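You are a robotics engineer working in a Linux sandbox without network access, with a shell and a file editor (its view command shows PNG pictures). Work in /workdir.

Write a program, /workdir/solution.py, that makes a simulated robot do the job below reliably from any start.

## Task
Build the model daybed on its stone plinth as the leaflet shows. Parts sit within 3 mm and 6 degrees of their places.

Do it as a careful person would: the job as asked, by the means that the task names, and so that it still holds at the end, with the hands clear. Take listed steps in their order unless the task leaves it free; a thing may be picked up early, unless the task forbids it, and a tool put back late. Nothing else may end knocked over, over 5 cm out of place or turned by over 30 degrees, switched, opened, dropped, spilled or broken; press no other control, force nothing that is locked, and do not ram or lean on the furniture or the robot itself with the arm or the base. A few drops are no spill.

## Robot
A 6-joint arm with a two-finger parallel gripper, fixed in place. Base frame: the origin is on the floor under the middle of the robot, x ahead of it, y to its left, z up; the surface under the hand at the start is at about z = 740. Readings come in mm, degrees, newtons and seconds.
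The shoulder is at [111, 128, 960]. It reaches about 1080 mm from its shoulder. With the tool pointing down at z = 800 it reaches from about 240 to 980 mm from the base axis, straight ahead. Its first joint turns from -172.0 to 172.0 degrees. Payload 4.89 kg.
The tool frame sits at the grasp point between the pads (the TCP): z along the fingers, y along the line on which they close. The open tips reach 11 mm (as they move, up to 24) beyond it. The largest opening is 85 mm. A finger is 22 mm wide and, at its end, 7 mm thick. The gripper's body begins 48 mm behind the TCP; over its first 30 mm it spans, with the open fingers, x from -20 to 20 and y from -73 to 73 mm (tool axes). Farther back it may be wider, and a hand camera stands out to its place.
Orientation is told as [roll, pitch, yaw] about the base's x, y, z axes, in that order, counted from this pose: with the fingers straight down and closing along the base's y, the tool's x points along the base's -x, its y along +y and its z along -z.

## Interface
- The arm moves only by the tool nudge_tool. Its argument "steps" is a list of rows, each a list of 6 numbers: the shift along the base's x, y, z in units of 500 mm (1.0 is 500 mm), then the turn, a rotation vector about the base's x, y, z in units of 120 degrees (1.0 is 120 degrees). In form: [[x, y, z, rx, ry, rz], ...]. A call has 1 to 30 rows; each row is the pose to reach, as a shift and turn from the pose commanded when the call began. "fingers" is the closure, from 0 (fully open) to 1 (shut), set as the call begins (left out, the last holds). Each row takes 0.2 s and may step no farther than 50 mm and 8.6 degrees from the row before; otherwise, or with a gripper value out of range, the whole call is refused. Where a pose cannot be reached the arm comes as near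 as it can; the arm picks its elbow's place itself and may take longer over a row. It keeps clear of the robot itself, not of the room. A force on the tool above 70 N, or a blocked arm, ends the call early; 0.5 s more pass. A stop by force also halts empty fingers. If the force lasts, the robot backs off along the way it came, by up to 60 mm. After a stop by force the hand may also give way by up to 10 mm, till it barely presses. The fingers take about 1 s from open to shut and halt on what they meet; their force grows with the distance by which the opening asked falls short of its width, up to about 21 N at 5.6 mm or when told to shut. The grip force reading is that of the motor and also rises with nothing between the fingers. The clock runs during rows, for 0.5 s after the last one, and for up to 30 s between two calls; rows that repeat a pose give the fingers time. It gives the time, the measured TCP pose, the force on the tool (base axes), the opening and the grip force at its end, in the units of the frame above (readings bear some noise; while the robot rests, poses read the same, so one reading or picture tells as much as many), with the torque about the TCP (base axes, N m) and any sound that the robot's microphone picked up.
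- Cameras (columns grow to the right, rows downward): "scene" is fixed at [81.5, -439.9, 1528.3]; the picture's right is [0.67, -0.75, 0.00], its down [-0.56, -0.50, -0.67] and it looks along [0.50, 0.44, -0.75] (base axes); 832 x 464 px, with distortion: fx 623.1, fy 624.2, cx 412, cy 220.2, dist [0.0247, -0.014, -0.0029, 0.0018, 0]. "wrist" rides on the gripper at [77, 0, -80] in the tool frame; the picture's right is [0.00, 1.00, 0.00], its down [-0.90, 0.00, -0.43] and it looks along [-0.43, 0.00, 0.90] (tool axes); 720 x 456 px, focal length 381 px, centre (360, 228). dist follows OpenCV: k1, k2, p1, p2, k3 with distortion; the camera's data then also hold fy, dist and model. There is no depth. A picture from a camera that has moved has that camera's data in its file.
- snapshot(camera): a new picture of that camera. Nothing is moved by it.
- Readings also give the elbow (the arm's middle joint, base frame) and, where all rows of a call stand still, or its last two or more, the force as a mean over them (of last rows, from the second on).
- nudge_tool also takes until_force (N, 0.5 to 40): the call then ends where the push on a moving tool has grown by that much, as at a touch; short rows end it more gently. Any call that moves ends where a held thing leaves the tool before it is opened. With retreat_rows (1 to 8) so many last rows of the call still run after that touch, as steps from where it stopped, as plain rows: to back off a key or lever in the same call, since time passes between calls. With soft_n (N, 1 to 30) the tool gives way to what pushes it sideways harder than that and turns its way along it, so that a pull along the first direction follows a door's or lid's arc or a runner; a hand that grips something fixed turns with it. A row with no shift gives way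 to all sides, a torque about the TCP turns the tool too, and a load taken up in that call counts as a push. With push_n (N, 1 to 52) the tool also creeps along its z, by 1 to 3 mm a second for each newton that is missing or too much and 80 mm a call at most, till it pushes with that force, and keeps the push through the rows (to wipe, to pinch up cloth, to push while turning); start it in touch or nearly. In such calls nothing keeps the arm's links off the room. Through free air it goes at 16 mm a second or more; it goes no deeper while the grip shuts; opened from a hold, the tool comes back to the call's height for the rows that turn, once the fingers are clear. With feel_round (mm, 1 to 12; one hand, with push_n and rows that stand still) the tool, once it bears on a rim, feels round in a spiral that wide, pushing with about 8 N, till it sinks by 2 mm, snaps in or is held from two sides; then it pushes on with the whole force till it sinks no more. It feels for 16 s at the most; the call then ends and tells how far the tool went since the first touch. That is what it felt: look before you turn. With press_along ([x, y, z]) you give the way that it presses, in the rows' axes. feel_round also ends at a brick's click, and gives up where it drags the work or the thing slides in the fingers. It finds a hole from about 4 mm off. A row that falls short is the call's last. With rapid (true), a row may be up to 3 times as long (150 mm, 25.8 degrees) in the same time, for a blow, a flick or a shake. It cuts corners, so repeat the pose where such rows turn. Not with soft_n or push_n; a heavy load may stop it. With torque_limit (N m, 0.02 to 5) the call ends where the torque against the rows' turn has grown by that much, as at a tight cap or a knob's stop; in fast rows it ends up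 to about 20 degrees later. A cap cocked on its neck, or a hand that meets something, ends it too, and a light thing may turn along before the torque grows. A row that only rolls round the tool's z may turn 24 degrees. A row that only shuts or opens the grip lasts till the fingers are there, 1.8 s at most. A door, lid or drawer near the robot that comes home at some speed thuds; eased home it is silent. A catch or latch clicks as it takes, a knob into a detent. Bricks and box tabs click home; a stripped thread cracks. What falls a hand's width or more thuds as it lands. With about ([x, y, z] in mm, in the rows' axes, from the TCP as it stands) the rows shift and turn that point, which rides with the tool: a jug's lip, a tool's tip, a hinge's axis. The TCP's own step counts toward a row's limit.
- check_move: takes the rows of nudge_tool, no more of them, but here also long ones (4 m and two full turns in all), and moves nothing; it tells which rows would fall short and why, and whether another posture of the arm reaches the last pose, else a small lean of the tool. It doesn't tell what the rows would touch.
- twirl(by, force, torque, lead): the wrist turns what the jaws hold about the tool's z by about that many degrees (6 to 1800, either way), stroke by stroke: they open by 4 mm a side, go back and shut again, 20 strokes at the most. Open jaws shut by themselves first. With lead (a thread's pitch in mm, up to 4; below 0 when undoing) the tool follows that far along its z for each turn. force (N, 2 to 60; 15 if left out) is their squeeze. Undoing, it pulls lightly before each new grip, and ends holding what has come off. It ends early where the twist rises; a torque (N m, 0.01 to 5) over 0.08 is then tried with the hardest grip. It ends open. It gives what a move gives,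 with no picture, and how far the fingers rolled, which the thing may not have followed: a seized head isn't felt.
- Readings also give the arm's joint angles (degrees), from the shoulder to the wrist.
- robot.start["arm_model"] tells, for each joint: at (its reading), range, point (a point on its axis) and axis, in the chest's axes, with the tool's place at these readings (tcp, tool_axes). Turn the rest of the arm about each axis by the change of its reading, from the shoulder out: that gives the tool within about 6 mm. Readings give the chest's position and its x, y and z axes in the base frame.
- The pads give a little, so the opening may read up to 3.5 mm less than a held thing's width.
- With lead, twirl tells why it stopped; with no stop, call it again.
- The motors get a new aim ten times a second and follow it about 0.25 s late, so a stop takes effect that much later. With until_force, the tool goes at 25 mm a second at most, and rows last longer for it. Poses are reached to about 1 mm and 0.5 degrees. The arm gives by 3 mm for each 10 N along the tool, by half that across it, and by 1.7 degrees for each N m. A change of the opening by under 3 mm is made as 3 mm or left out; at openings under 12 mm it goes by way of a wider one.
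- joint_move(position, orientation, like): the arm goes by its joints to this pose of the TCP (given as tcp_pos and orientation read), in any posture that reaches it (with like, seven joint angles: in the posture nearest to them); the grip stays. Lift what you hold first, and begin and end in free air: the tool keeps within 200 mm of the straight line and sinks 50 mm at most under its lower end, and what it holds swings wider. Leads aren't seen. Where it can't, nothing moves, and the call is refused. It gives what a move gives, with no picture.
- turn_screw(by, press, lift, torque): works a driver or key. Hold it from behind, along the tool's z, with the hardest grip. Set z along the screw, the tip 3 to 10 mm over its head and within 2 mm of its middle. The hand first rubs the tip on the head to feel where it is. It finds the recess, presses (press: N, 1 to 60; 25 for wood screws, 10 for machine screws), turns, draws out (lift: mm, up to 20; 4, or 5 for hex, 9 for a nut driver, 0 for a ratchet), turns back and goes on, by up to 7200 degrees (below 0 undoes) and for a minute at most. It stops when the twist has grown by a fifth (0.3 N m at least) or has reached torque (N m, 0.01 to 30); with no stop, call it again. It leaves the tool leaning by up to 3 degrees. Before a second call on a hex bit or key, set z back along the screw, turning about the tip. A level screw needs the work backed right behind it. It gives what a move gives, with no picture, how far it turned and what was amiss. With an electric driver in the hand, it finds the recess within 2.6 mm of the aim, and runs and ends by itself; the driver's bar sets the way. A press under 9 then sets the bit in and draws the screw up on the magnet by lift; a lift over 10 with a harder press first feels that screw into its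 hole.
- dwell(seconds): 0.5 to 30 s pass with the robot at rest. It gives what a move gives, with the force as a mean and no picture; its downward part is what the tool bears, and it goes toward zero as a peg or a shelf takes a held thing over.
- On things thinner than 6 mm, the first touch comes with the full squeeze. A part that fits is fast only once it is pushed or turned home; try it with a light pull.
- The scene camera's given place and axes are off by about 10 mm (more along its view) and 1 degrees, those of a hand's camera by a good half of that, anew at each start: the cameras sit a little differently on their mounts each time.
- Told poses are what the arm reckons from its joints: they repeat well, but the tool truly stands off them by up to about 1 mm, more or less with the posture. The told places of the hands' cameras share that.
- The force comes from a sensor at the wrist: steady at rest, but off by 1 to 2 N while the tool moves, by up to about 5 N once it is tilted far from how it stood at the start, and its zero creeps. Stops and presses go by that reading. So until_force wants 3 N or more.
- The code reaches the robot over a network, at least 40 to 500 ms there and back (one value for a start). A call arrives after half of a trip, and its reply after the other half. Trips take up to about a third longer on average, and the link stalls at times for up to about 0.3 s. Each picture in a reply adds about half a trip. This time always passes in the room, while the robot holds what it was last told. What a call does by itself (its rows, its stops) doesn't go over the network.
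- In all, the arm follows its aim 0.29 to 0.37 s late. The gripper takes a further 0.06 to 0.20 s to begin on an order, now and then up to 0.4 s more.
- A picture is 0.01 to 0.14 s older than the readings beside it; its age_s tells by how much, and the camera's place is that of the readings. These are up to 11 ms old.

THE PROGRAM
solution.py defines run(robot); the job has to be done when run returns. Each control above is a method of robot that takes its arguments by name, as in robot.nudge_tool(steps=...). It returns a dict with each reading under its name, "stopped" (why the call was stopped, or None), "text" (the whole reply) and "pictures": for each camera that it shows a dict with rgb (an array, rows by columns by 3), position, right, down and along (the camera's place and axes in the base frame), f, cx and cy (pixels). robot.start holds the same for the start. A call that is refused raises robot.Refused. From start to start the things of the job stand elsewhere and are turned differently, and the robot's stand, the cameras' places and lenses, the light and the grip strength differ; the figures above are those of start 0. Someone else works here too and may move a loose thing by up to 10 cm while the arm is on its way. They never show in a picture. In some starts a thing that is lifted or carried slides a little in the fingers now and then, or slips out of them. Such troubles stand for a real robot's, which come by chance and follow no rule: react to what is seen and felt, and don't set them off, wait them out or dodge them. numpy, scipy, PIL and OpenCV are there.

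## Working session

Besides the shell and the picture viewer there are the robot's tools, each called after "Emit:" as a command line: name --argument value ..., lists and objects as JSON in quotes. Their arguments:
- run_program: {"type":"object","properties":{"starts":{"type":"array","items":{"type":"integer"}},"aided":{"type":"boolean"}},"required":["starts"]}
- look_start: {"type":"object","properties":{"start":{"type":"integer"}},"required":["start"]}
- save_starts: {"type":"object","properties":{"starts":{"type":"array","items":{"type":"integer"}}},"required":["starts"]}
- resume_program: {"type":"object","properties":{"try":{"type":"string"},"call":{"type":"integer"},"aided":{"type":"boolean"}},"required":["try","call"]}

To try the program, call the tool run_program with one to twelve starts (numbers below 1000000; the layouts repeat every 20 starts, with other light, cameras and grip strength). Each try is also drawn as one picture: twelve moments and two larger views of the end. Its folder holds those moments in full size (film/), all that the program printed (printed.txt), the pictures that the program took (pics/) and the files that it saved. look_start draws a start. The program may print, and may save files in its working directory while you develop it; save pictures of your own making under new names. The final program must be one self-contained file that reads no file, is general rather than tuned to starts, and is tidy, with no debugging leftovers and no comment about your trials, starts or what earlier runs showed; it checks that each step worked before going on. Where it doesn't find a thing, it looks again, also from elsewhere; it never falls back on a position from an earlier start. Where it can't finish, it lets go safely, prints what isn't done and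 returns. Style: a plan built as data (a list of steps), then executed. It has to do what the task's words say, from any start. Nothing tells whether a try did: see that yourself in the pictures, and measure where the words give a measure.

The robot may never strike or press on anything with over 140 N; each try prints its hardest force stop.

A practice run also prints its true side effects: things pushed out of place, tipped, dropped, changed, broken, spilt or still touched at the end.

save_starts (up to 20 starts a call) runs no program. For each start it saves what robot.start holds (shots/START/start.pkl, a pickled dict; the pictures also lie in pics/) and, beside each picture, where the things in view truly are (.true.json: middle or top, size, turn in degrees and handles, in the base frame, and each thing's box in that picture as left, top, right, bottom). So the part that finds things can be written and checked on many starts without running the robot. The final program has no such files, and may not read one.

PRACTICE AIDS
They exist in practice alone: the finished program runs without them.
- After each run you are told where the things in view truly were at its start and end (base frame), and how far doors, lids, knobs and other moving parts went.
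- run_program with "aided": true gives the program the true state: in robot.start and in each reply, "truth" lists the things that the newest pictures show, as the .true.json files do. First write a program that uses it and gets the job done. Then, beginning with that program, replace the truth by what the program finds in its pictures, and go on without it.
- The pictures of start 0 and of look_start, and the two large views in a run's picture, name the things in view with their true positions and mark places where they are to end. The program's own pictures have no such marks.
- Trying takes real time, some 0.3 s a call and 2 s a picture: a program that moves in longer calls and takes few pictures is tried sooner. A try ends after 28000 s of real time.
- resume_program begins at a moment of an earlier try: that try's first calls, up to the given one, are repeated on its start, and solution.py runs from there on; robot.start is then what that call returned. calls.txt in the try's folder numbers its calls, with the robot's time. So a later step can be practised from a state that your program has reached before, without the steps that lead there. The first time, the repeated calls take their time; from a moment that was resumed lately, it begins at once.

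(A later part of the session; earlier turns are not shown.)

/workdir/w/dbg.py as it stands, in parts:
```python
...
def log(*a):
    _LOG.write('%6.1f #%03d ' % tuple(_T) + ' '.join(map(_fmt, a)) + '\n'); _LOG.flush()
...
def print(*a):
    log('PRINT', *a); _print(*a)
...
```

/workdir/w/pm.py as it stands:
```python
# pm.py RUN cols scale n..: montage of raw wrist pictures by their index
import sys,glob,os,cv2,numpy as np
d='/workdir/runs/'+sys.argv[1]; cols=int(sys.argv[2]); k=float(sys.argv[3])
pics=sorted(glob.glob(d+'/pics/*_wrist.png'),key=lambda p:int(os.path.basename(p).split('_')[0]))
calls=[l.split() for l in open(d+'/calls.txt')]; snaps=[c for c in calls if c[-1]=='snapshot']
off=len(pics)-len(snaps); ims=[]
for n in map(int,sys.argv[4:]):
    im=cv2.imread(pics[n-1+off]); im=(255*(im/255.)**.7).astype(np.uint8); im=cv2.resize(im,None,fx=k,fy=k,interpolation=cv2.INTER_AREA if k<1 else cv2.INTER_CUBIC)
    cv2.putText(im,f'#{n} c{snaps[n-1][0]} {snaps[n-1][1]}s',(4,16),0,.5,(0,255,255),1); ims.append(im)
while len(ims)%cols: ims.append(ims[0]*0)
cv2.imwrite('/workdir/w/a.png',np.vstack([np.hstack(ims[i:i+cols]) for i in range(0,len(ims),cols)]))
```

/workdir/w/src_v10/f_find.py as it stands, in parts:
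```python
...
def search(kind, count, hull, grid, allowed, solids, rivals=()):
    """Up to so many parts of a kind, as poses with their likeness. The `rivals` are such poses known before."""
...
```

View /workdir/w/a.png

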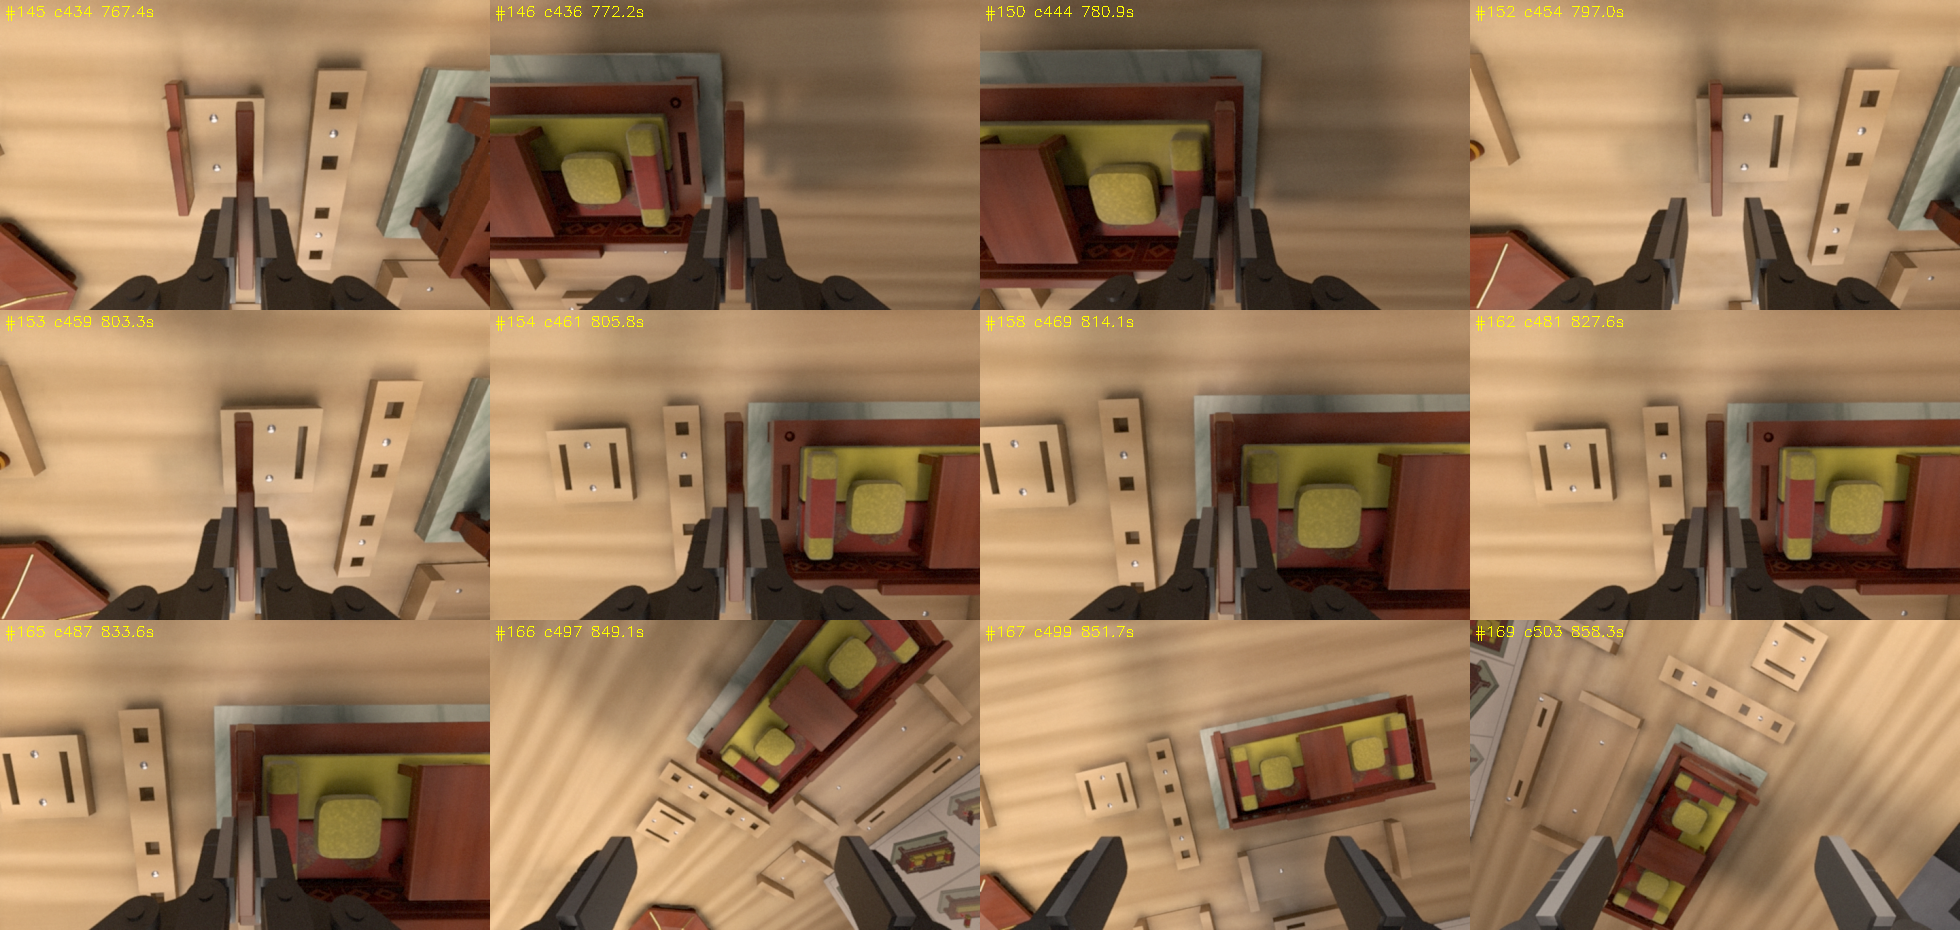

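```bash
cd /workdir && python3 - <<'EOF'
import glob,re,numpy as np,collections
S=collections.defaultdict(list)
for f in sorted(glob.glob('/workdir/runs/0[3-9]*/log.txt')):
    cur=None; ins=[]; tipped=0
    for l in open(f):
        m=re.search(r'STEP (\D+?) \(',l)
        if m: cur=m[1]; ins=[]; tipped=0
        m=re.search(r'held \[(.*?)\] (\S+) (\S+)',l)
        if m: tipped+=float(m[1].split()[4])*(float(m[3])>float(m[2])+.05)
        m=re.search(r' in short (\S+)',l)
        if m: ins.append(float(m[1]))
        m=re.search(r'pressed (\S+)',l)
        if m and cur and ins and 'pad' not in cur: S[cur].append((ins[-1],float(m[1]),len(ins),round(tipped),f.split('/')[-2],list(ins))); ins=[]
for k,v in S.items():
    a=np.array([x[:3] for x in v])
    print(k,len(v),'short pct',np.percentile(a[:,0],[0,5,50,95,99,100]).round(1),'pressed pct',np.percentile(a[:,1],[0,5,50,95,99,100]).round(1))
    for x in v:
        if k in('armrest','backrest') and (x[0]>1.2 or x[1]>1.6 or x[2]>1) or x[1]>2: print('    ',x)
EOF
grep -c "stands proud" runs/0[3-9]*/printed.txt | grep -v ":0"
```

```text
backrest 122 short pct [-2.7 -1.   1.   2.4  2.7  4.1] pressed pct [-2.3 -0.7  0.1  1.2  1.4  1.6]
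     (1.46, 0.5, 1, -1, '030_start102', [1.46])
     (2.01, 0.27, 1, -1, '030_start103', [2.01])
     (2.33, 1.08, 1, -2, '030_start104', [2.33])
     (2.58, 0.96, 1, -2, '030_start105', [2.58])
     (1.73, 0.68, 1, -3, '030_start107', [1.73])
     (1.26, -0.22, 2, 0, '031_start114', [9.96, 1.26])
     (1.66, -0.18, 1, -3, '031_start116', [1.66])
     (1.3, -0.38, 1, -3, '031_start118', [1.3])
     (1.68, 0.48, 1, 0, '031_start119', [1.68])
     (2.23, 0.86, 1, -2, '032_start105', [2.23])
     (1.59, 0.09, 1, 0, '032_start119', [1.59])
     (1.74, -0.52, 1, -1, '032_start122', [1.74])
     (2.35, -0.13, 2, -3, '032_start123', [10.48, 2.35])
     (2.1, 0.62, 1, -3, '033_start126', [2.1])
     (1.35, -0.27, 2, -5, '033_start128', [9.87, 1.35])
     (1.85, 0.58, 1, -3, '033_start129', [1.85])
     (1.31, 0.47, 1, -3, '039_start127', [1.31])
     (1.58, 0.11, 2, -4, '039_start136', [10.12, 1.58])
     (4.11, 0.0, 1, 0, '039_start139', [4.11])
     (1.85, -0.51, 1, -4, '039_start140', [1.85])
     (1.38, 1.25, 1, 0, '042_start142', [1.38])
     (1.62, 0.8, 1, -2, '042_start143', [1.62])
     (1.65, 1.11, 1, 0, '042_start149', [1.65])
     (1.66, -0.6, 3, 4, '042_start150', [12.03, 11.99, 1.66])
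     (2.44, 0.66, 1, -2, '043_start156', [2.44])
     (1.63, 0.54, 1, 0, '043_start162', [1.63])
     (1.88, 1.55, 1, -2, '048_start164', [1.88])
     (1.56, 0.98, 1, 1, '048_start165', [1.56])
     (2.4, 0.79, 1, 0, '048_start166', [2.4])
     (2.08, 0.74, 4, -1, '048_start167', [10.62, 10.29, 10.34, 2.08])
     (1.37, 0.1, 1, -1, '048_start168', [1.37])
     (1.66, -0.42, 1, 5, '050_start173', [1.66])
     (1.58, -0.24, 1, 0, '050_start174', [1.58])
     (1.99, -0.14, 1, -2, '050_start175', [1.99])
     (1.21, 1.22, 1, 0, '050_start177', [1.21])
     (1.28, 0.59, 1, -3, '052_start169', [1.28])
     (1.95, 0.21, 1, -1, '052_start180', [1.95])
     (1.59, -0.54, 1, 0, '052_start181', [1.59])
     (2.11, 0.58, 1, -2, '052_start183', [2.11])
     (2.52, -0.26, 1, 0, '052_start184', [2.52])
     (1.56, 1.34, 1, -2, '052_start185', [1.56])
     (1.35, 0.21, 1, -3, '052_start187', [1.35])
     (1.72, -0.47, 1, 0, '052_start188', [1.72])
     (1.46, 1.0, 1, 0, '055_start189', [1.46])
     (1.68, -0.08, 1, 0, '055_start199', [1.68])
     (2.67, 1.4, 1, 0, '055_start200', [2.67])
     (1.48, 0.08, 1, -1, '056_start196', [1.48])
     (2.18, -0.3, 1, -1, '066_start216', [2.18])
     (1.51, 1.1, 1, -1, '066_start218', [1.51])
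     (2.38, -0.06, 1, 0, '066_start220', [2.38])
     (1.59, 0.63, 1, -1, '066_start221', [1.59])
     (1.84, 1.07, 1, -2, '071_start240', [1.84])
     (2.26, -0.27, 1, 1, '071_start242', [2.26])
     (1.8, 1.13, 1, 0, '071_start243', [1.8])
     (1.74, 0.88, 1, -1, '071_start244', [1.74])
     (1.67, 0.96, 2, -1, '071_start247', [9.97, 1.67])
     (2.36, 1.12, 1, -4, '071_start249', [2.36])
armrest 241 short pct [-1.2 -0.7 -0.   0.8  1.6  3. ] pressed pct [-1.7 -0.7  0.2  1.4  1.8  4.5]
     (1.77, 0.09, 1, 0, '030_start101', [1.77])
     (-0.51, 1.16, 2, -2, '030_start103', [5.03, -0.51])
     (-0.37, 1.73, 1, -1, '030_start107', [-0.37])
     (0.04, 1.65, 1, 1, '031_start113', [0.04])
     (-0.1, 0.8, 3, -37, '031_start119', [7.24, 8.95, -0.1])
     (-0.59, 0.15, 3, -1, '033_start125', [4.96, 4.08, -0.59])
     (-0.19, 0.2, 2, -2, '033_start126', [5.01, -0.19])
     (0.4, 0.45, 3, 1, '033_start133', [6.62, 5.85, 0.4])
     (-0.27, -0.06, 4, 6, '039_start131', [3.92, 5.53, 3.64, -0.27])
     (0.32, 1.96, 1, 0, '039_start137', [0.32])
     (1.22, 0.62, 1, -1, '042_start148', [1.22])
     (-0.17, 1.68, 1, -2, '042_start149', [-0.17])
     (-0.42, 0.21, 2, -2, '043_start153', [6.38, -0.42])
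     (0.32, 1.79, 1, -2, '043_start157', [0.32])
     (2.99, 0.25, 1, -3, '043_start160', [2.99])
     (-0.04, 0.28, 4, -5, '048_start164', [5.43, 5.35, 5.45, -0.04])
     (0.19, -0.09, 2, 0, '050_start174', [4.71, 0.19])
     (0.27, 1.89, 2, -2, '052_start182', [4.9, 0.27])
     (1.34, 0.21, 1, 1, '055_start194', [1.34])
     (-0.61, 1.64, 1, 0, '055_start197', [-0.61])
     (-0.61, 0.86, 2, -1, '066_start213', [3.86, -0.61])
     (3.0, 4.49, 3, -15, '071_start243', [3.97, 3.13, 3.0])
     (-0.26, 1.71, 1, 0, '071_start249', [-0.26])
leg 158 short pct [1.5 1.5 1.9 2.6 2.8 2.9] pressed pct [-3.8 -2.8  0.3  1.2  1.6  2. ]
short apron 62 short pct [1.5 1.6 1.8 2.3 2.5 2.5] pressed pct [-1.5 -0.7  0.   1.3  1.6  1.6]
seat frame 41 short pct [1.5 1.6 1.8 2.4 2.4 2.4] pressed pct [-1.2 -1.  -0.2  1.1  1.3  1.4]
long apron 22 short pct [1.6 1.6 1.7 2.2 2.3 2.3] pressed pct [-1.7 -0.9  0.   2.4  3.1  3.2]
     (2.28, 3.24, 1, 0, '033_start125', [2.28])
     (1.96, 2.47, 1, 0, '052_start181', [1.96])
runs/033_start125/printed.txt:1
runs/043_start155/printed.txt:1
runs/057_start201/printed.txt:2
runs/071_start243/printed.txt:1
```

```bash
cd /workdir && sed -n 485,498p runs/071_start243/calls.txt; cat > solution.py <<'EOF'
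import numpy as np
WAYS=(-5,5)
def run(robot):
    a=np.radians(-91.5); y=np.array([-np.sin(a),np.cos(a),0])
    r=robot.start; print(r['tcp_pos'], r['finger_gap'], r['force'])
    at=np.zeros(3)
    def go(p,n):
        nonlocal at
        d=p-at
        r=robot.nudge_tool(steps=[[*map(float,d*min(i+1,n)/n/500),0,0,0] for i in range(n+1)]); at=p
        print(p.round(1), r['tcp_pos'], r['force'], r['stopped'])
    z=np.array([0,0,1.])
    go(-2*z,2)
    for w in WAYS: go(-2*z+w*y,int(np.ceil(np.linalg.norm(-2*z+w*y-at))))
    go(15*z,2); go(45*z,1); go(90*z,1)
EOF
```

```text
485 831.8 s snapshot
486 833.6 s nudge_tool
487 833.6 s snapshot
488 835.1 s nudge_tool
489 836.6 s nudge_tool
490 838.6 s nudge_tool
491 840.0 s nudge_tool
492 842.0 s nudge_tool
493 843.2 s nudge_tool
494 844.8 s nudge_tool
495 846.3 s nudge_tool
496 849.0 s nudge_tool
497 849.1 s snapshot
498 851.6 s nudge_tool
```

Emit:
resume_program --try "071_start243" --call 494

```text
start 243: the program ran to its end; ended at 855 s after 6 calls; force stops 0; side effects: none; picture: runs/072_start243/film.png
truly, at the start (base frame, mm): stone plinth middle [626.0, 185.0, 748.0], turned -92.0 degrees; model leg middle [769.0, 17.0, 770.0], turned -104.0 degrees; model leg middle [526.0, -137.0, 770.0], turned 76.0 degrees; model leg middle [724.0, -127.0, 770.0], turned 95.0 degrees; model leg middle [470.0, 140.0, 770.0], turned -146.0 degrees; short apron middle [925.0, -171.0, 751.0], turned -70.0 degrees; long apron middle [750.0, 183.0, 756.0], turned -90.0 degrees; short apron middle [838.0, -49.0, 754.0], turned -149.0 degrees; long apron middle [800.0, 183.0, 756.0], turned -90.0 degrees; seat frame middle [633.0, 412.0, 746.0], turned 3.0 degrees; yellow model pad middle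 [671.0, 517.0, 746.0], turned 3.0 degrees; red model pad middle [709.0, 586.0, 746.0], turned 176.0 degrees; model backrest middle [855.0, 183.0, 764.0], turned -90.0 degrees; model armrest middle [605.0, -66.0, 760.0], turned 0.0 degrees; model armrest middle [605.0, -112.0, 760.0], turned 0.0 degrees; model bolster middle [729.0, -67.0, 747.0], turned -94.0 degrees
truly, at the end (base frame, mm): stone plinth middle [626.0, 185.0, 748.0], turned -92.0 degrees; model leg middle [668.0, 80.0, 776.0], turned 178.0 degrees; model leg middle [584.0, 291.0, 776.0], turned 89.0 degrees; model leg middle [578.0, 83.0, 776.0], turned -2.0 degrees; short apron middle [622.0, 81.0, 785.0], turned 178.0 degrees; long apron middle [581.0, 186.0, 785.0], turned 88.0 degrees; seat frame middle [626.0, 186.0, 802.0], turned -92.0 degrees; yellow model pad middle [606.0, 187.0, 810.0], turned 88.0 degrees; red model pad middle [644.0, 185.0, 810.0], turned -92.0 degrees; model backrest middle [673.0, 184.0, 820.0], turned 88.0 degrees; model armrest middle [623.0, 291.0, 816.0], turned -2.0 degrees; model armrest middle [611.0, 80.0, 824.0], turned -2.0 degrees; model bolster middle [629.0, 271.0, 823.0], turned -92.0 degrees; model cushion middle [624.0, 135.0, 823.0], turned 88.0 degrees; model bolster middle [622.0, 99.0, 823.0], turned 88.0 degrees; model cushion middle [628.0, 235.0, 823.0], turned -92.0 degrees
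[626.1, 79.4, 864.7] 0.0 [0.7, 0.4, 0.7]
[-0. -0. -2.] [626.0, 79.4, 864.7] [-1.1, 0.5, 5.6] None
[-5.   0.1 -2. ] [621.9, 79.0, 865.1] [3.8, -0.5, 4.5] None
[ 5.  -0.1 -2. ] [630.3, 79.2, 863.5] [-1.0, 0.2, 2.6] None
[ 0.  0. 15.] [626.1, 79.4, 879.9] [0.4, -0.5, -0.8] None
[ 0.  0. 45.] [625.9, 79.1, 909.8] [0.0, 0.0, -0.9] None
[ 0.  0. 90.] [625.6, 79.4, 954.9] [0.0, -0.4, -0.2] None
```

```bash
cd /workdir && for r in 033_start125 043_start155 057_start201; do echo == $r; grep -B5 -A9 "stands proud" runs/$r/log.txt | grep -v "stopped in row" | cut -c1-170 | head -34; done; grep -n "def pin_down" -A28 src/f_find.py
```

```text
== 033_start125
 425.2 #076     miss [0.74 0.18 0.79]
 430.6 #076     in short 2.28 force [0.3 0.7 2.7] at [ 0.48 -0.3   2.05 -0.32 -0.19  0.25]
 439.4 #076     pressed 3.24 [-1.   0.4  2.6]
 441.1 #076 PRINT Trying again: the long apron stands proud
 459.9 #080     model [ 0.49 -0.15  0.03] 0.07 0.79
 459.9 #080   check bolster [ 512.18 -135.43  747.25] [-0.02 -0.24 -0.99 -0.    0.    0.18] 0.67
 459.9 #080   check long apron [636.82 -11.95 784.7 ] [ 0.39 -0.29 -0.35  0.   -0.   -0.05] 0.88
 459.9 #080     seated 0.84 [ 0.39 -0.29 -0.35  0.   -0.   -0.05]
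 459.9 #080   missing []
 459.9 #080 STEP long apron (0 45.60 34) from [851. -17. 756.] cost 0.5 w18 tip[40, 0, 11] tilt 0/0 gaps 36/30 drop 0.0
 471.7 #081     confirm [-1.27  0.27 -0.07] 0.26 0.85
 478.1 #081     took short 0.08 error [ 0.22 -0.63  0.07] gap 18.10 force [0.18 0.3  2.03]
 479.9 #082     held [ 0.   -0.02  1.21 -0.   -0.11 -0.  ] 0.89 0.96 0.96
== 043_start155
 520.7 #084     rub [4.3 0.2 1.8] [-2.5  0.   5.2]
 522.8 #084     rub [ 5.5 -3.8  1.8] [0.4 3.3 4.4]
 526.1 #084     rub [4.9 4.2 1.7] [ 0.8 -3.1  3.8]
 532.9 #084     pressed 3.55 [-0.2  0.   0. ]
 534.6 #084 PRINT Trying again: the yellow pad stands proud
 548.9 #088     model [0.04 0.65 0.09] 0.44 0.78
 548.9 #088   check bolster [514.07  38.54 747.25] [ 0.14 -0.45 -1.17  0.    0.   -0.01] 0.86
 548.9 #088   check yellow pad [609.78 201.51 809.12] [-27.54  -2.02   0.77   3.13   2.67  -0.24] 0.66
 548.9 #088     seated 0.51 [-27.54  -2.02   0.77   3.13   2.67  -0.24]
 548.9 #088   missing []
 548.9 #088 STEP yellow pad (0 -19.30 64) from [583. 199. 810.] cost 0.5 w37 tip[-30, 0, 6] tilt 4/0 gaps 55/49 drop 0.0
 555.4 #089     confirm [-3.31 -0.12 -0.19] 0.09 0.77
 555.4 #089 PRINT Trying again: the yellow pad lies a little differently
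 555.4 #089 STEP yellow pad (0 -19.30 64) from [579. 199. 810.] cost 0.5 w37 tip[-30, 0, 6] tilt 4/0 gaps 55/49 drop 0.0
== 057_start201
251:def pin_down(kind, poses, views, solids, thorough=False):
252-    """The best of some rough poses after fitting, and its likeness. Its tilt is kept if that will do."""
253-    solid = kind.solid
254-    views, others = best_views(solid, poses[0], views), near_by(solid, poses[0], solids)
255-    if len(views) < 2:
256-        return poses[0], 0.0
257-
258-    def rated(T, prior, reaches):
259-        T = fit(alone(solid), T, views, prior, reaches, others)
260-        doubt = 0.04 * (prior is FREE) + kind.soft * np.interp(slope(T[:3, 2]), (0, 3, 40, 90), (0, 0.1, 0.12, 0.3))
261-        return T, likeness(alone(solid), T, views, others) - doubt - oddness(solid, T, others)
262-
263-    def merit(pair):
264-        return pair[1] - 0.08 * (not kind.soft) * ramp(unrest(kind, pair[0]), 4, 12)
265-
266-    def likeliest(starts):
267-        return sorted((rated(T, UNTILTED, COARSE) for T in starts), key=merit, reverse=True)
268-
269-    kept = likeliest(poses)
270-    tried = [rated(kept[0][0], UNTILTED, (2, 2)), rated(poses[0], FREE, FINE)]
271-    if tried[0][1] > 0.12:
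272-        tried += [rated(T, FREE, (8, 6) + FINE) for T, _ in kept[:3]]
273-    best, middle = max(tried, key=rating), pose(solid.middle)
274-    if thorough and 0.05 < best[1] < SURE:
275-        kept = likeliest([T @ pose(by * solid.lengthwise) for T, _ in kept[:4] for by in both(9)]
276-                         + list(tumbles(kind, best[0], others)))
277-        best = max(best, rated(kept[0][0], UNTILTED, FINE), *(rated(T, FREE, (8, 6) + FINE) for T, _ in kept[:6]),
278-                   key=merit)
279-        for axis, angle in itertools.product(np.eye(3), both(22)):grep: runs/057_start201/log.txt: No such file or directory
```

```bash
cd /workdir && awk '/STEP backrest/{f=1} f' runs/071_start238/log.txt | grep -vE "seated|check (bolster|cushion|low)|model|missing \[\]" | cut -c1-200 | head -70
```

```text
 936.4 #155 STEP backrest (0 47 58) from [ 664. -616.  764.] cost 0.3 w8 tip[45, 0, 29] tilt 0/0 gaps 26/20 drop 0.0
 941.5 #156     confirm [ 0.25 -0.49 -0.03] 0.11 0.92
 947.3 #156     took short 0.56 error [-0.34 -0.49  0.36] gap 8.10 force [-1.02  0.37 -0.27]
 949.0 #157     held [ 0.    0.04  1.86  0.   -0.43  0.01] 0.87 0.94 0.94
 952.1 #157   !stopped stopped in row 9: the held thing left the tool; the commanded pose is now the measured one
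 952.1 #157   !short 158.77 32.97 .0, -220.0]
chest position: [0.1, 0.1, 960.1]
chest axes: [[1.0, 0.0, 0.0], [0.0, 1.0, 0.0], [0.0, 0.0, 1.0]]
stopped in row 9: the held thing left the tool; the commanded pose is now the measured one
 952.1 #157   !travel [  92.94 -127.23   19.6     0.     -0.     -0.58] [-0.9  0.2 -0.5] t: 952.1
tcp_pos: [613.5, -416.2, 895.6]
orientation: [0.2, 0.3, -97.1]
force: [-0.9, 0.2, -0.5]
wrist_torque: [-0.01, -0.15, 0.01]
finger_gap: 0.0
gripper_force: 27.7
joint angles: [-48.2, 32.9, 0.0, 84.3, 117.1, 89.6, 48.8]
elbow: [218.9, -167.0, 1316.9]
joints allow a turn about the tool's z of: 
 952.1 #157   !lost backrest [ 608.12 -461.12  864.2 ] goal [ 508.96 -345.    798.17] gap 0.00
 953.8 #157 PRINT Trying again: the backrest is not in the fingers
 966.4 #161   found backrest [ 613.34 -550.63  750.87] 96 tilt 87 0.93
 966.4 #161 STEP backrest (0 47 58) None
 966.4 #161   park backrest from [ 613. -551.  751.] cost 2.2 w35 tip[0, -2, 28] tilt 4/30 gaps 53/47 drop 0
 974.7 #162     confirm [0.08 0.31 0.08] 0.01 0.91
 980.4 #162     took short 0.41 error [ 0.12 -0.29  0.5 ] gap 34.80 force [-1.24  0.16  0.22]
 982.1 #163     held [-0.    0.02  0.2   0.   -1.01  0.  ] 0.76 0.86 0.86
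 986.3 #164     held [-0.    0.02  0.14  0.    0.87  0.  ] 0.86 0.89 0.89
 991.0 #164   !stopped stopped in row 7: the force on the tool changed by as much as was asked; the commanded pose now lies on the row's line, as far along as the tool got
 991.0 #164     set down [ 0.36  0.76 -0.11] [-2.3  1.4  1.8]
1009.3 #168   check armrest [ 311.33 -616.81  760.  ] [-1.23  0.51 -0.63 -0.   -0.   -0.09] 0.96
1009.3 #168   check backrest [ 506.74 -631.97  761.98] [ -2.92  -3.74 -10.74   7.37  -7.64  -0.02] 0.91
1009.3 #168 STEP backrest (0 47 58) from [ 502. -637.  755.] cost 6.0 w8 tip[45, 0, 29] tilt 52/20 gaps 20/20 drop 0.0
1015.4 #169     confirm [-0.09 -0.08  0.02] 0.03 0.79
1021.6 #169     took short -0.02 error [0.32 0.4  0.12] gap 8.10 force [ 0.9  -3.57 -1.52]
1023.2 #170     held [ 0.4   0.12 -0.24  0.04 -0.42 -0.11] 0.94 0.99 0.99
1027.3 #170   !stopped stopped in row 13: the held thing left the tool; the commanded pose is now the measured one
1027.3 #170   !short 60.57 7.66 0, -190.0]
chest position: [0.1, 0.1, 960.1]
chest axes: [[1.0, 0.0, 0.0], [0.0, 1.0, 0.0], [0.0, 0.0, 1.0]]
stopped in row 13: the held thing left the tool; the commanded pose is now the measured one
1027.3 #170   !travel [  4.09 -45.28  40.01  -0.07   0.1    0.05] [-0.2 -0.6 -0.4] t: 1027.3
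tcp_pos: [528.6, -342.4, 914.2]
orientation: [-7.5, 19.3, -63.8]
force: [-0.2, -0.6, -0.4]
wrist_torque: [0.12, -0.04, -0.04]
finger_gap: 0.0
gripper_force: 28.5
joint angles: [-48.5, 28.0, 0.0, 85.9, 93.5, 92.3, 14.4]
elbow: [198.0, -145.0, 1334.9]
joints allow a turn about the tool's z o
1027.3 #170   !lost backrest [ 543.2  -376.28  885.44] goal [ 508.96 -345.    798.17] gap 0.00
1029.2 #170 PRINT Trying again: the backrest is not in the fingers
1041.5 #174   found backrest [ 563.03 -503.32  797.11] 110 tilt 93 0.86
1041.5 #174 STEP backrest (0 47 58) None
1041.5 #174   park backrest from [ 563. -503.  797.] cost 2.7 w35 tip[0, -2, 28] tilt 8/36 gaps 53/47 drop 0
1056.8 #175     confirm [-0.34  0.43 -0.02] 0.03 0.84
1065.3 #175     took short 0.14 error [ 0.47 -0.07  0.3 ] gap 34.80 force [-0.79  0.1   0.06]
1066.9 #176     held [-0.04  0.11  0.53 -0.1  -0.17 -0.26] 0.73 0.91 0.91
1070.0 #177     held [ 0.    0.01 -0.08  0.    0.03  0.01] 0.87 0.87 0.88
1074.1 #177     set down [ 0.34  0.21 -0.86] [-2.5  1.1  3.6]
1091.9 #181   check armrest [ 310.1 -616.3  760. ] [-0.65 -0.55 -2.12  0.   -0.    0.05] 0.95
1091.9 #181   check backrest [ 506.64 -632.42  761.21] [-5.6  -4.2  -9.65  5.11 -4.64 -0.18] 0.92
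1091.9 #181 STEP backrest (0 47 58) None
1091.9 #181   park backrest from [ 500. -638.  754.] cost 5.2 w35 tip[0, 1, 28] tilt 37/30 gaps 42/47 drop 0
1098.7 #182     confirm [0.36 0.32 0.17] 0.05 0.88
1105.2 #182     took short -0.11 error [-0.19  0.58  0.26] gap 35.10 force [-2.25  2.36  1.75]
1107.0 #183     held [ 0.29  0.16 -0.58  0.12 -0.53 -0.24] 0.80 0.90 0.90
1109.0 #184     held [-0.    0.    0.01  0.   -0.04  0.  ] 0.90 0.91 0.91
1113.3 #184   !stopped stopped in row 7: the force on the tool changed by as much as was asked; the commanded pose now lies on the row's line, as far along as the tool got
```

```bash
cd /workdir && awk '/^1113.3/{f=1} f' runs/071_start238/log.txt | grep -E "^ ?[0-9]+\.[0-9] #" | grep -vE "seated|check (bolster|cushion|low|armrest)|model|missing \[\]" | cut -c1-170 | head -44; python3 w/pm.py 071_start238 4 0.68 165 166 178 179 182 185 186 187 195 196 200 204
```

```text
1113.3 #184   !stopped stopped in row 7: the force on the tool changed by as much as was asked; the commanded pose now lies on the row's line, as far along as the tool go
1113.3 #184     set down [0.16 0.34 0.2 ] [-2.4  1.3  1.9]
1131.4 #188   check backrest [ 506.6  -632.39  762.21] [ -6.67  -6.04 -10.68   3.42  -3.86   0.08] 0.89
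1131.4 #188 STEP backrest (0 47 58) None
1131.4 #188   park backrest from [ 499. -639.  753.] cost 5.0 w35 tip[0, 1, 28] tilt 35/30 gaps 42/47 drop 0
1142.5 #189     confirm [0.3  0.24 0.12] 0.17 0.94
1147.6 #189     took short 0.04 error [-0.65  0.53  0.2 ] gap 34.80 force [-2.2   2.18  1.79]
1149.8 #189   !stopped stopped in row 1: the held thing left the tool; the commanded pose is now the measured one
1149.8 #189   !lost backrest [ 499.23 -639.33  813.87] goal [ 492.61 -646.51  750.83] gap 0.00
1151.7 #189 PRINT Trying again: the backrest is not in the fingers
1165.1 #193   check backrest [ 506.38 -632.72  762.08] [ -5.8    2.86  -8.65 -13.83  14.3   -1.96] 0.30
1165.1 #193   found backrest [ 486.22 -644.19  744.  ] 133 tilt 90 0.98
1165.1 #193 STEP backrest (0 47 58) None
1165.1 #193 PRINT Trying again: there is no way to take the backrest
1196.2 #197   check backrest [ 486.22 -644.19  744.  ] [-0.07  0.06  0.23 -0.    0.   -0.04] 0.95
1196.2 #197 STEP backrest (0 47 58) None
1196.2 #197 PRINT Trying again: there is no way to take the backrest
1217.7 #201   check backrest [ 486.17 -644.14  744.  ] [-0.18 -0.16  0.1  -0.   -0.   -0.01] 0.98
1217.7 #201 STEP backrest (0 47 58) None
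1217.7 #201 PRINT Trying again: there is no way to take the backrest
1238.8 #205   check backrest [ 485.99 -644.31  744.  ] [ 0.19  0.17 -0.01 -0.   -0.    0.08] 0.96
1238.8 #205 STEP backrest (0 47 58) None
1238.8 #205 PRINT Trying again: there is no way to take the backrest
1263.5 #209   check backrest [ 486.16 -644.12  744.  ] [-0.   -0.11 -0.08 -0.   -0.   -0.06] 0.94
1263.5 #209 STEP backrest (0 47 58) None
1263.5 #209 PRINT Trying again: there is no way to take the backrest
1285.2 #213   check backrest [ 486.18 -644.25  744.  ] [-0.26  0.09  0.22 -0.   -0.   -0.  ] 0.99
1285.2 #213 STEP backrest (0 47 58) None
1285.2 #213 PRINT Trying again: there is no way to take the backrest
1307.9 #217   check backrest [ 485.92 -644.16  744.  ] [ 0.31  0.06  0.05 -0.   -0.    0.06] 0.97
1307.9 #217 STEP backrest (0 47 58) None
1307.9 #217 PRINT Trying again: there is no way to take the backrest
1331.2 #221   check backrest [ 486.21 -644.08  744.  ] [-0.05  0.03  0.21 -0.   -0.   -0.03] 0.95
1331.2 #221 STEP backrest (0 47 58) None
1331.2 #221 PRINT Trying again: there is no way to take the backrest
1352.3 #225   check backrest [ 486.17 -644.07  744.  ] [-0.24 -0.28  0.09 -0.   -0.   -0.02] 0.97
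1352.3 #225 STEP backrest (0 47 58) None
1352.3 #225 PRINT Trying again: there is no way to take the backrest
1374.4 #229   check backrest [ 485.94 -644.36  744.  ] [ 0.23  0.21  0.23 -0.   -0.    0.07] 0.96
1374.4 #229 STEP backrest (0 47 58) None
1374.4 #229 PRINT Trying again: there is no way to take the backrest
1374.4 #229 PRINT Giving up: there is no way to take the backrest. Not put in: backrest, armrest, armrest
1382.7 #229 END cpu 308.26 rss 290
```

View /workdir/w/a.png

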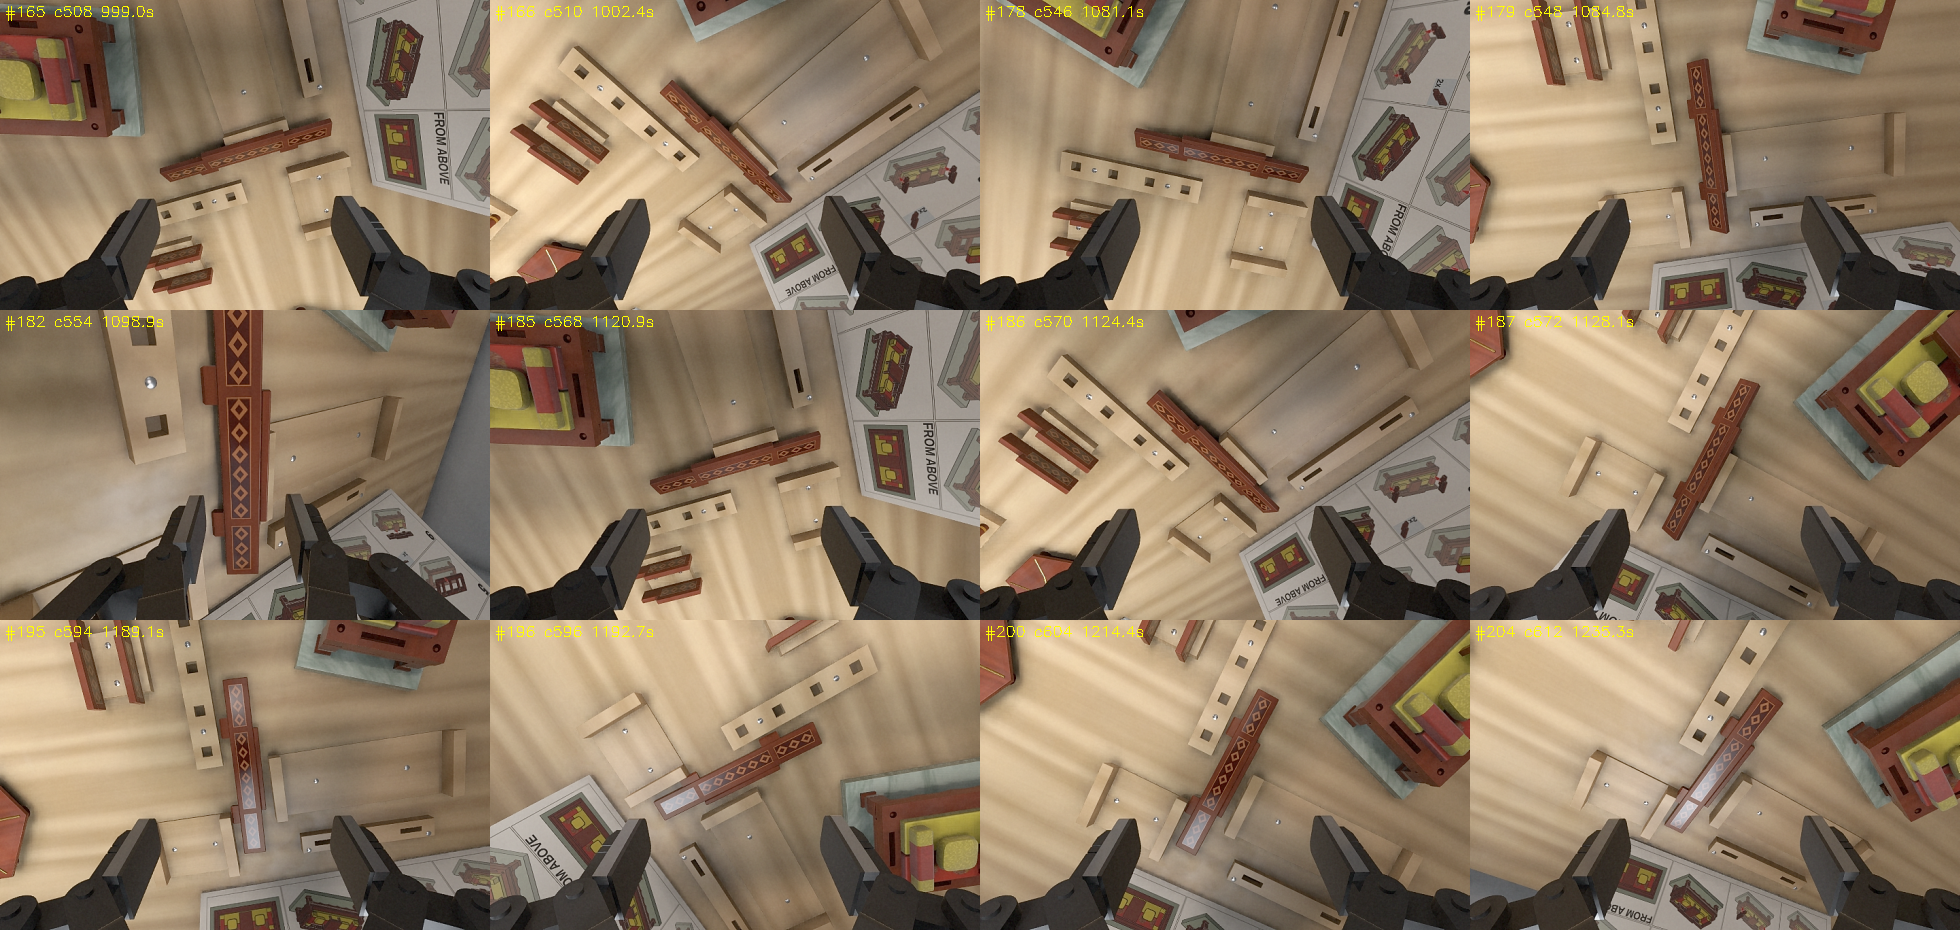

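```bash
cd /workdir && python3 - <<'EOF'
import glob,re,numpy as np,collections
for f in sorted(glob.glob('/workdir/runs/0[2-9]*/log.txt')):
    L=[l for l in open(f) if re.match(r' *\d+\.\d #',l)]
    for i,l in enumerate(L):
        m=re.search(r'park (backrest|armrest) .* tilt (\d+)/(\d+) .*drop (\d+)',l)
        if m and 25<=int(m[3])<=40:
            chk=next((x for x in L[i+1:i+30] if re.search(f'(check|found|lost) {m[1]}',x) and (m[1]=='backrest' or 'lost' in x or 'found' in x or np.abs(np.array(re.findall(r'\[(.*?)\]',x)[1].split(),float)[3:5]).max()>2)),'')
            st=next((x for x in L[i+1:i+40] if 'STEP' in x),'')
            mm=re.findall(r'\[(.*?)\]',chk)
            rot=np.hypot(*np.array(mm[1].split(),float)[3:5]).round() if 'check' in chk else chk[12:40]
            print(f.split('/')[-2],m[1],'drop',m[4],'rot',rot,'|',re.sub(r'.*\) ','',st.strip())[-62:])
EOF
cat w/mc.py
```

```text
021_start12 backrest drop 10 rot   !lost backrest [877.18 180 | None
021_start12 backrest drop 10 rot 0.0 | None
021_start12 backrest drop 0 rot   !lost backrest [626.55 379 | None
021_start12 backrest drop 0 rot 12.0 | 755.] cost 4.0 w8 tip[45, 0, 29] tilt 48/0 gaps 26/20 drop 0.0
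021_start12 backrest drop 0 rot 9.0 | 54.] cost 6.6 w8 tip[45, 0, 29] tilt 54/20 gaps 15/20 drop 0.0
021_start12 armrest drop 0 rot 17.0 | 753.] cost 6.4 w8 tip[33, 0, 28] tilt 43/0 gaps 26/20 drop 5.5
021_start12 armrest drop 0 rot 19.0 | 754.] cost 6.0 w8 tip[33, 0, 28] tilt 40/0 gaps 26/20 drop 5.5
023_start1 backrest drop 0 rot 11.0 | 54.] cost 4.3 w8 tip[45, 0, 29] tilt 49/10 gaps 26/20 drop 0.0
023_start1 backrest drop 0 rot 13.0 | 54.] cost 4.2 w8 tip[45, 0, 29] tilt 48/10 gaps 26/20 drop 0.0
023_start1 armrest drop 0 rot 15.0 |  761.] cost 4.4 w8 tip[0, 0, 30] tilt 31/0 gaps 26/20 drop 5.5
023_start13 backrest drop 0 rot 12.0 | 755.] cost 3.9 w8 tip[45, 0, 29] tilt 48/0 gaps 26/20 drop 0.0
023_start5 armrest drop 0 rot 16.0 | 753.] cost 6.8 w8 tip[33, 0, 30] tilt 44/0 gaps 26/20 drop 5.5
023_start5 armrest drop 0 rot 29.0 | None
023_start5 armrest drop 0 rot 18.0 | 753.] cost 6.6 w8 tip[33, 0, 30] tilt 42/0 gaps 26/20 drop 5.5
024_start6 armrest drop 0 rot 21.0 | 754.] cost 6.3 w8 tip[33, 0, 30] tilt 39/0 gaps 26/20 drop 5.5
028_start60 armrest drop 0 rot 18.0 | None
028_start60 armrest drop 0 rot 20.0 | 54.] cost 6.8 w8 tip[33, 0, 30] tilt 41/10 gaps 26/20 drop 5.5
030_start101 armrest drop 0 rot 13.0 | 752.] cost 6.6 w8 tip[33, 0, 30] tilt 47/0 gaps 26/14 drop 5.5
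031_start110 armrest drop 0 rot 24.0 | 754.] cost 6.0 w8 tip[33, 0, 30] tilt 36/0 gaps 26/20 drop 5.5
031_start111 armrest drop 5 rot 23.0 | None
031_start111 armrest drop 5 rot 23.0 | None
031_start111 armrest drop 0 rot   !lost armrest [ 551.81 -27 | None
031_start111 armrest drop 0 rot 18.0 | 52.] cost 7.5 w8 tip[33, 0, 30] tilt 43/10 gaps 26/20 drop 5.5
031_start111 armrest drop 0 rot 23.0 | 753.] cost 5.8 w8 tip[33, 0, 30] tilt 37/0 gaps 26/20 drop 5.5
031_start119 backrest drop 0 rot 11.0 | None
031_start119 backrest drop 0 rot   !lost backrest [ 820.1  -2 | 5.] cost 4.2 w8 tip[-45, 0, 29] tilt 48/10 gaps 26/20 drop 0.0
033_start132 armrest drop 0 rot   !lost armrest [687.48 330. | . 760.] cost 2.5 w8 tip[0, 0, 30] tilt 0/0 gaps 26/20 drop 5.5
033_start132 armrest drop 0 rot 19.0 | 753.] cost 6.5 w8 tip[33, 0, 28] tilt 41/0 gaps 26/20 drop 5.5
033_start133 backrest drop 0 rot 13.0 | 755.] cost 3.9 w8 tip[45, 0, 29] tilt 47/0 gaps 26/20 drop 0.0
042_start144 armrest drop 0 rot 21.0 | 754.] cost 6.3 w8 tip[33, 0, 30] tilt 39/0 gaps 26/20 drop 5.5
042_start150 armrest drop 0 rot   !lost armrest [464.67 418. | None
042_start150 armrest drop 0 rot 21.0 | 753.] cost 5.6 w8 tip[33, 0, 28] tilt 39/0 gaps 26/20 drop 5.5
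044_start158 backrest drop 10 rot   !lost backrest [ 496.48 -3 |   826.] cost 1.1 w70 tip[0, 0, 3] tilt 0/0 gaps 85/82 drop 0.0
044_start158 backrest drop 0 rot 15.0 | 56.] cost 5.0 w8 tip[45, 0, 29] tilt 48/20 gaps 26/20 drop 0.0
048_start166 armrest drop 0 rot 22.0 | 754.] cost 6.2 w8 tip[33, 0, 30] tilt 38/0 gaps 26/20 drop 5.5
052_start182 armrest drop 0 rot 22.0 | 752.] cost 6.2 w8 tip[33, 0, 28] tilt 38/0 gaps 26/20 drop 5.5
066_start214 backrest drop 0 rot   !lost backrest [ 820.22 -2 | None
066_start214 backrest drop 0 rot 15.0 | 756.] cost 3.6 w8 tip[45, 0, 24] tilt 45/0 gaps 26/20 drop 0.0
066_start219 armrest drop 0 rot   !lost armrest [624.19 144. |   760.] cost 2.5 w8 tip[0, 0, 30] tilt 0/0 gaps 26/20 drop 5.5
066_start219 armrest drop 0 rot 19.0 | 754.] cost 6.5 w8 tip[33, 0, 28] tilt 41/0 gaps 26/20 drop 5.5
071_start238 backrest drop 0 rot 11.0 | 55.] cost 6.0 w8 tip[45, 0, 29] tilt 52/20 gaps 20/20 drop 0.0
071_start238 backrest drop 0 rot 7.0 | None
071_start238 backrest drop 0 rot 5.0 | None
071_start238 backrest drop 0 rot   !lost backrest [ 499.23 -6 | None
071_start246 armrest drop 0 rot   !lost armrest [ 866.08 -18 |   760.] cost 2.5 w8 tip[0, 0, 30] tilt 0/0 gaps 26/20 drop 5.5
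071_start246 armrest drop 0 rot 21.0 | 53.] cost 7.4 w8 tip[33, 0, 30] tilt 40/10 gaps 26/20 drop 5.5
071_start249 armrest drop 0 rot 15.0 | 752.] cost 6.6 w8 tip[33, 0, 30] tilt 45/0 gaps 20/20 drop 5.5
# mc.py seed minutes [kinds]: drops with perfect eyes and hands through the real Builder.mount
import sys; A=sys.argv[1:]; sys.argv=sys.argv[:1]
exec(open('/workdir/w/rv.py').read().split("if __name__")[0])
exec("def settle"+open('/workdir/w/t18.py').read().split("def settle")[1].split("def scene")[0])
from types import SimpleNamespace as NS
log=lambda *a:None; describe=lambda m:''
_print=print
def rooms():
    out={}
    for d in sorted(glob.glob('/workdir/runs/*/state.pkl')):
        name=d.split('/')[-2]
        if int(name[:3])<20 or os.path.getsize(d)<200000: continue
        R=Run(name); ns=[n for n in R.S if len(R.S[n]['things'])==len(PLAN) and R.S[n]['bench'] is not None and all(b is None for _,_,b in R.S[n]['things'])]
        if ns: out[int(name.split('start')[1])%20]=(R,ns[0])
    return out
class MH:
    def __init__(s,b,rng): s.b,s.rng,s.move,s.trace,s.clearness=b,rng,None,[],1
    def take(s,m): s.m=m; m.thing.built=None
    def put_in(s,step): s.m.thing.pose,s.m.thing.built=s.m.goal,step; s.trace.append('M%.0f'%s.m.cost)
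    def shove(s,th,a,way,o,d): th.pose=shifted(th.pose,way); s.trace.append('drag' if d else 'shove')
    def bed_down(s,t): pass
    def set_down(s,goal,gap):
        m,room=s.m,s.b.room; th=m.thing; k=th.kind; th.pose=m.goal; tag='e' if m.grip.edgy else 'p'
        for T,rest in (room.bench@np.array(p) for p in k.perches):
            if np.allclose(T,m.goal): th.pose=rest; tag='L'; break
        else:
            if k.name=='long apron' and abs(slope(m.goal[:3,2])-119)<3: th.pose=resting(k.solid,turn(Z,bearing(m.goal[:3,0]))@turn(X,71*np.sign(m.goal[2,1])),th.middle)
            elif m.grip.edgy or not any(np.allclose(m.goal[2,:3],R[2],atol=1e-3) for R in k.parks): th.pose=settle(k,room.close_up(th.middle,th),th.middle,m.goal[:3,:3],s.rng)
        s.trace.append(f'{tag}:{k.name.split()[0][:5]}{slope(th.pose[:3,2]):.0f}')
def case(RS,seed,names):
    rng=np.random.default_rng(seed); L=list(RS)[rng.integers(len(RS))]; R,n=RS[L]; room=R.room(n)
    room.clutter[2]=(LEAFLET,room.bench@pose((0,40,0)))
    tr=truth_of(L)[0]
    if abs(wrapped(bearing(room.plinth[:3,0])-tr['yaw']))>90: room.plinth=room.plinth@pose(R=turn(Z,180))
    kin=Kinematics(pickle.load(open(f'/workdir/shots/{L}/start.pkl','rb')))
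    steps=[s for s in PLAN if not names or s.name in names]; step=steps[rng.integers(len(steps))]; k=step.kind
    for s in PLAN[:PLAN.index(step)]:
        ts=room.loose(s.kind); t=ts[rng.integers(len(ts))]; t.pose,t.built=room.plinth@s.seat,s
    ts=room.loose(k); th=ts[rng.integers(len(ts))]; mode=rng.choice(['lift','lift','way','way','model'])
    goal=(room.plinth@step.seat)[:3,3]
    if mode=='lift': p=th.middle+rng.normal(size=3)*18; yaw=bearing(th.pose[:3,0])+rng.normal()*12
    elif mode=='way': t=rng.uniform(0.1,0.9); p=th.middle*(1-t)+t*goal+rng.normal(size=3)*25; yaw=rng.uniform(0,360)
    else: p=goal+rng.normal(size=3)*20; yaw=bearing((room.plinth@step.seat)[:3,0])+rng.normal()*20
    sd=80 if k.rail or 'apron' in k.name or k.name in('leg','low table') else 12
    Rr=turn(Z,yaw)@turn(Y if k.name=='leg' else X,rng.normal()*sd)
    th.pose=settle(k,room.close_up(p,th),p,Rr,rng)
    b=Builder.__new__(Builder); b.room,b.cleared,b.shoved,b.retaken=room,set(),[],set(); b.arm=NS(kin=kin,robot=NS(Refused=KeyboardInterrupt))
    b.eyes=NS(hunt=lambda k:None,look_again=lambda *a:None); b.hands=MH(b,rng); b.inspect=lambda t:None
    return L,mode,step,th,b
if __name__=='__main__':
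    RS=rooms(); t00=time.time(); seed=int(A[0])
    while time.time()-t00<60*float(A[1]):
        seed+=1; L,mode,step,th,b=case(RS,seed,A[2:]); room=b.room; P=th.pose; t0=time.time(); ok=False
        F=room.plinth if room.on_plinth(th) else room.bench; loc=inverse(F)@P; where='plinth' if F is room.plinth else 'bench'
        try:
            for i in range(14):
                todo=[s for s in room.open_steps(PLAN) if s.kind is step.kind]
                if not todo: ok=True; break
                b.mount(todo[0])
        except Trouble as e: b.hands.trace.append('TROUBLE')
        print('ok  ' if ok else 'FAIL',seed,'L',L,step.name,mode,where,carry(loc,th.kind.solid.middle).round(),'yaw',round(bearing(loc[:3,0])),'up',P[2,:3].round(1),' '.join(b.hands.trace),'%.0fs'%(time.time()-t0),flush=True)
```

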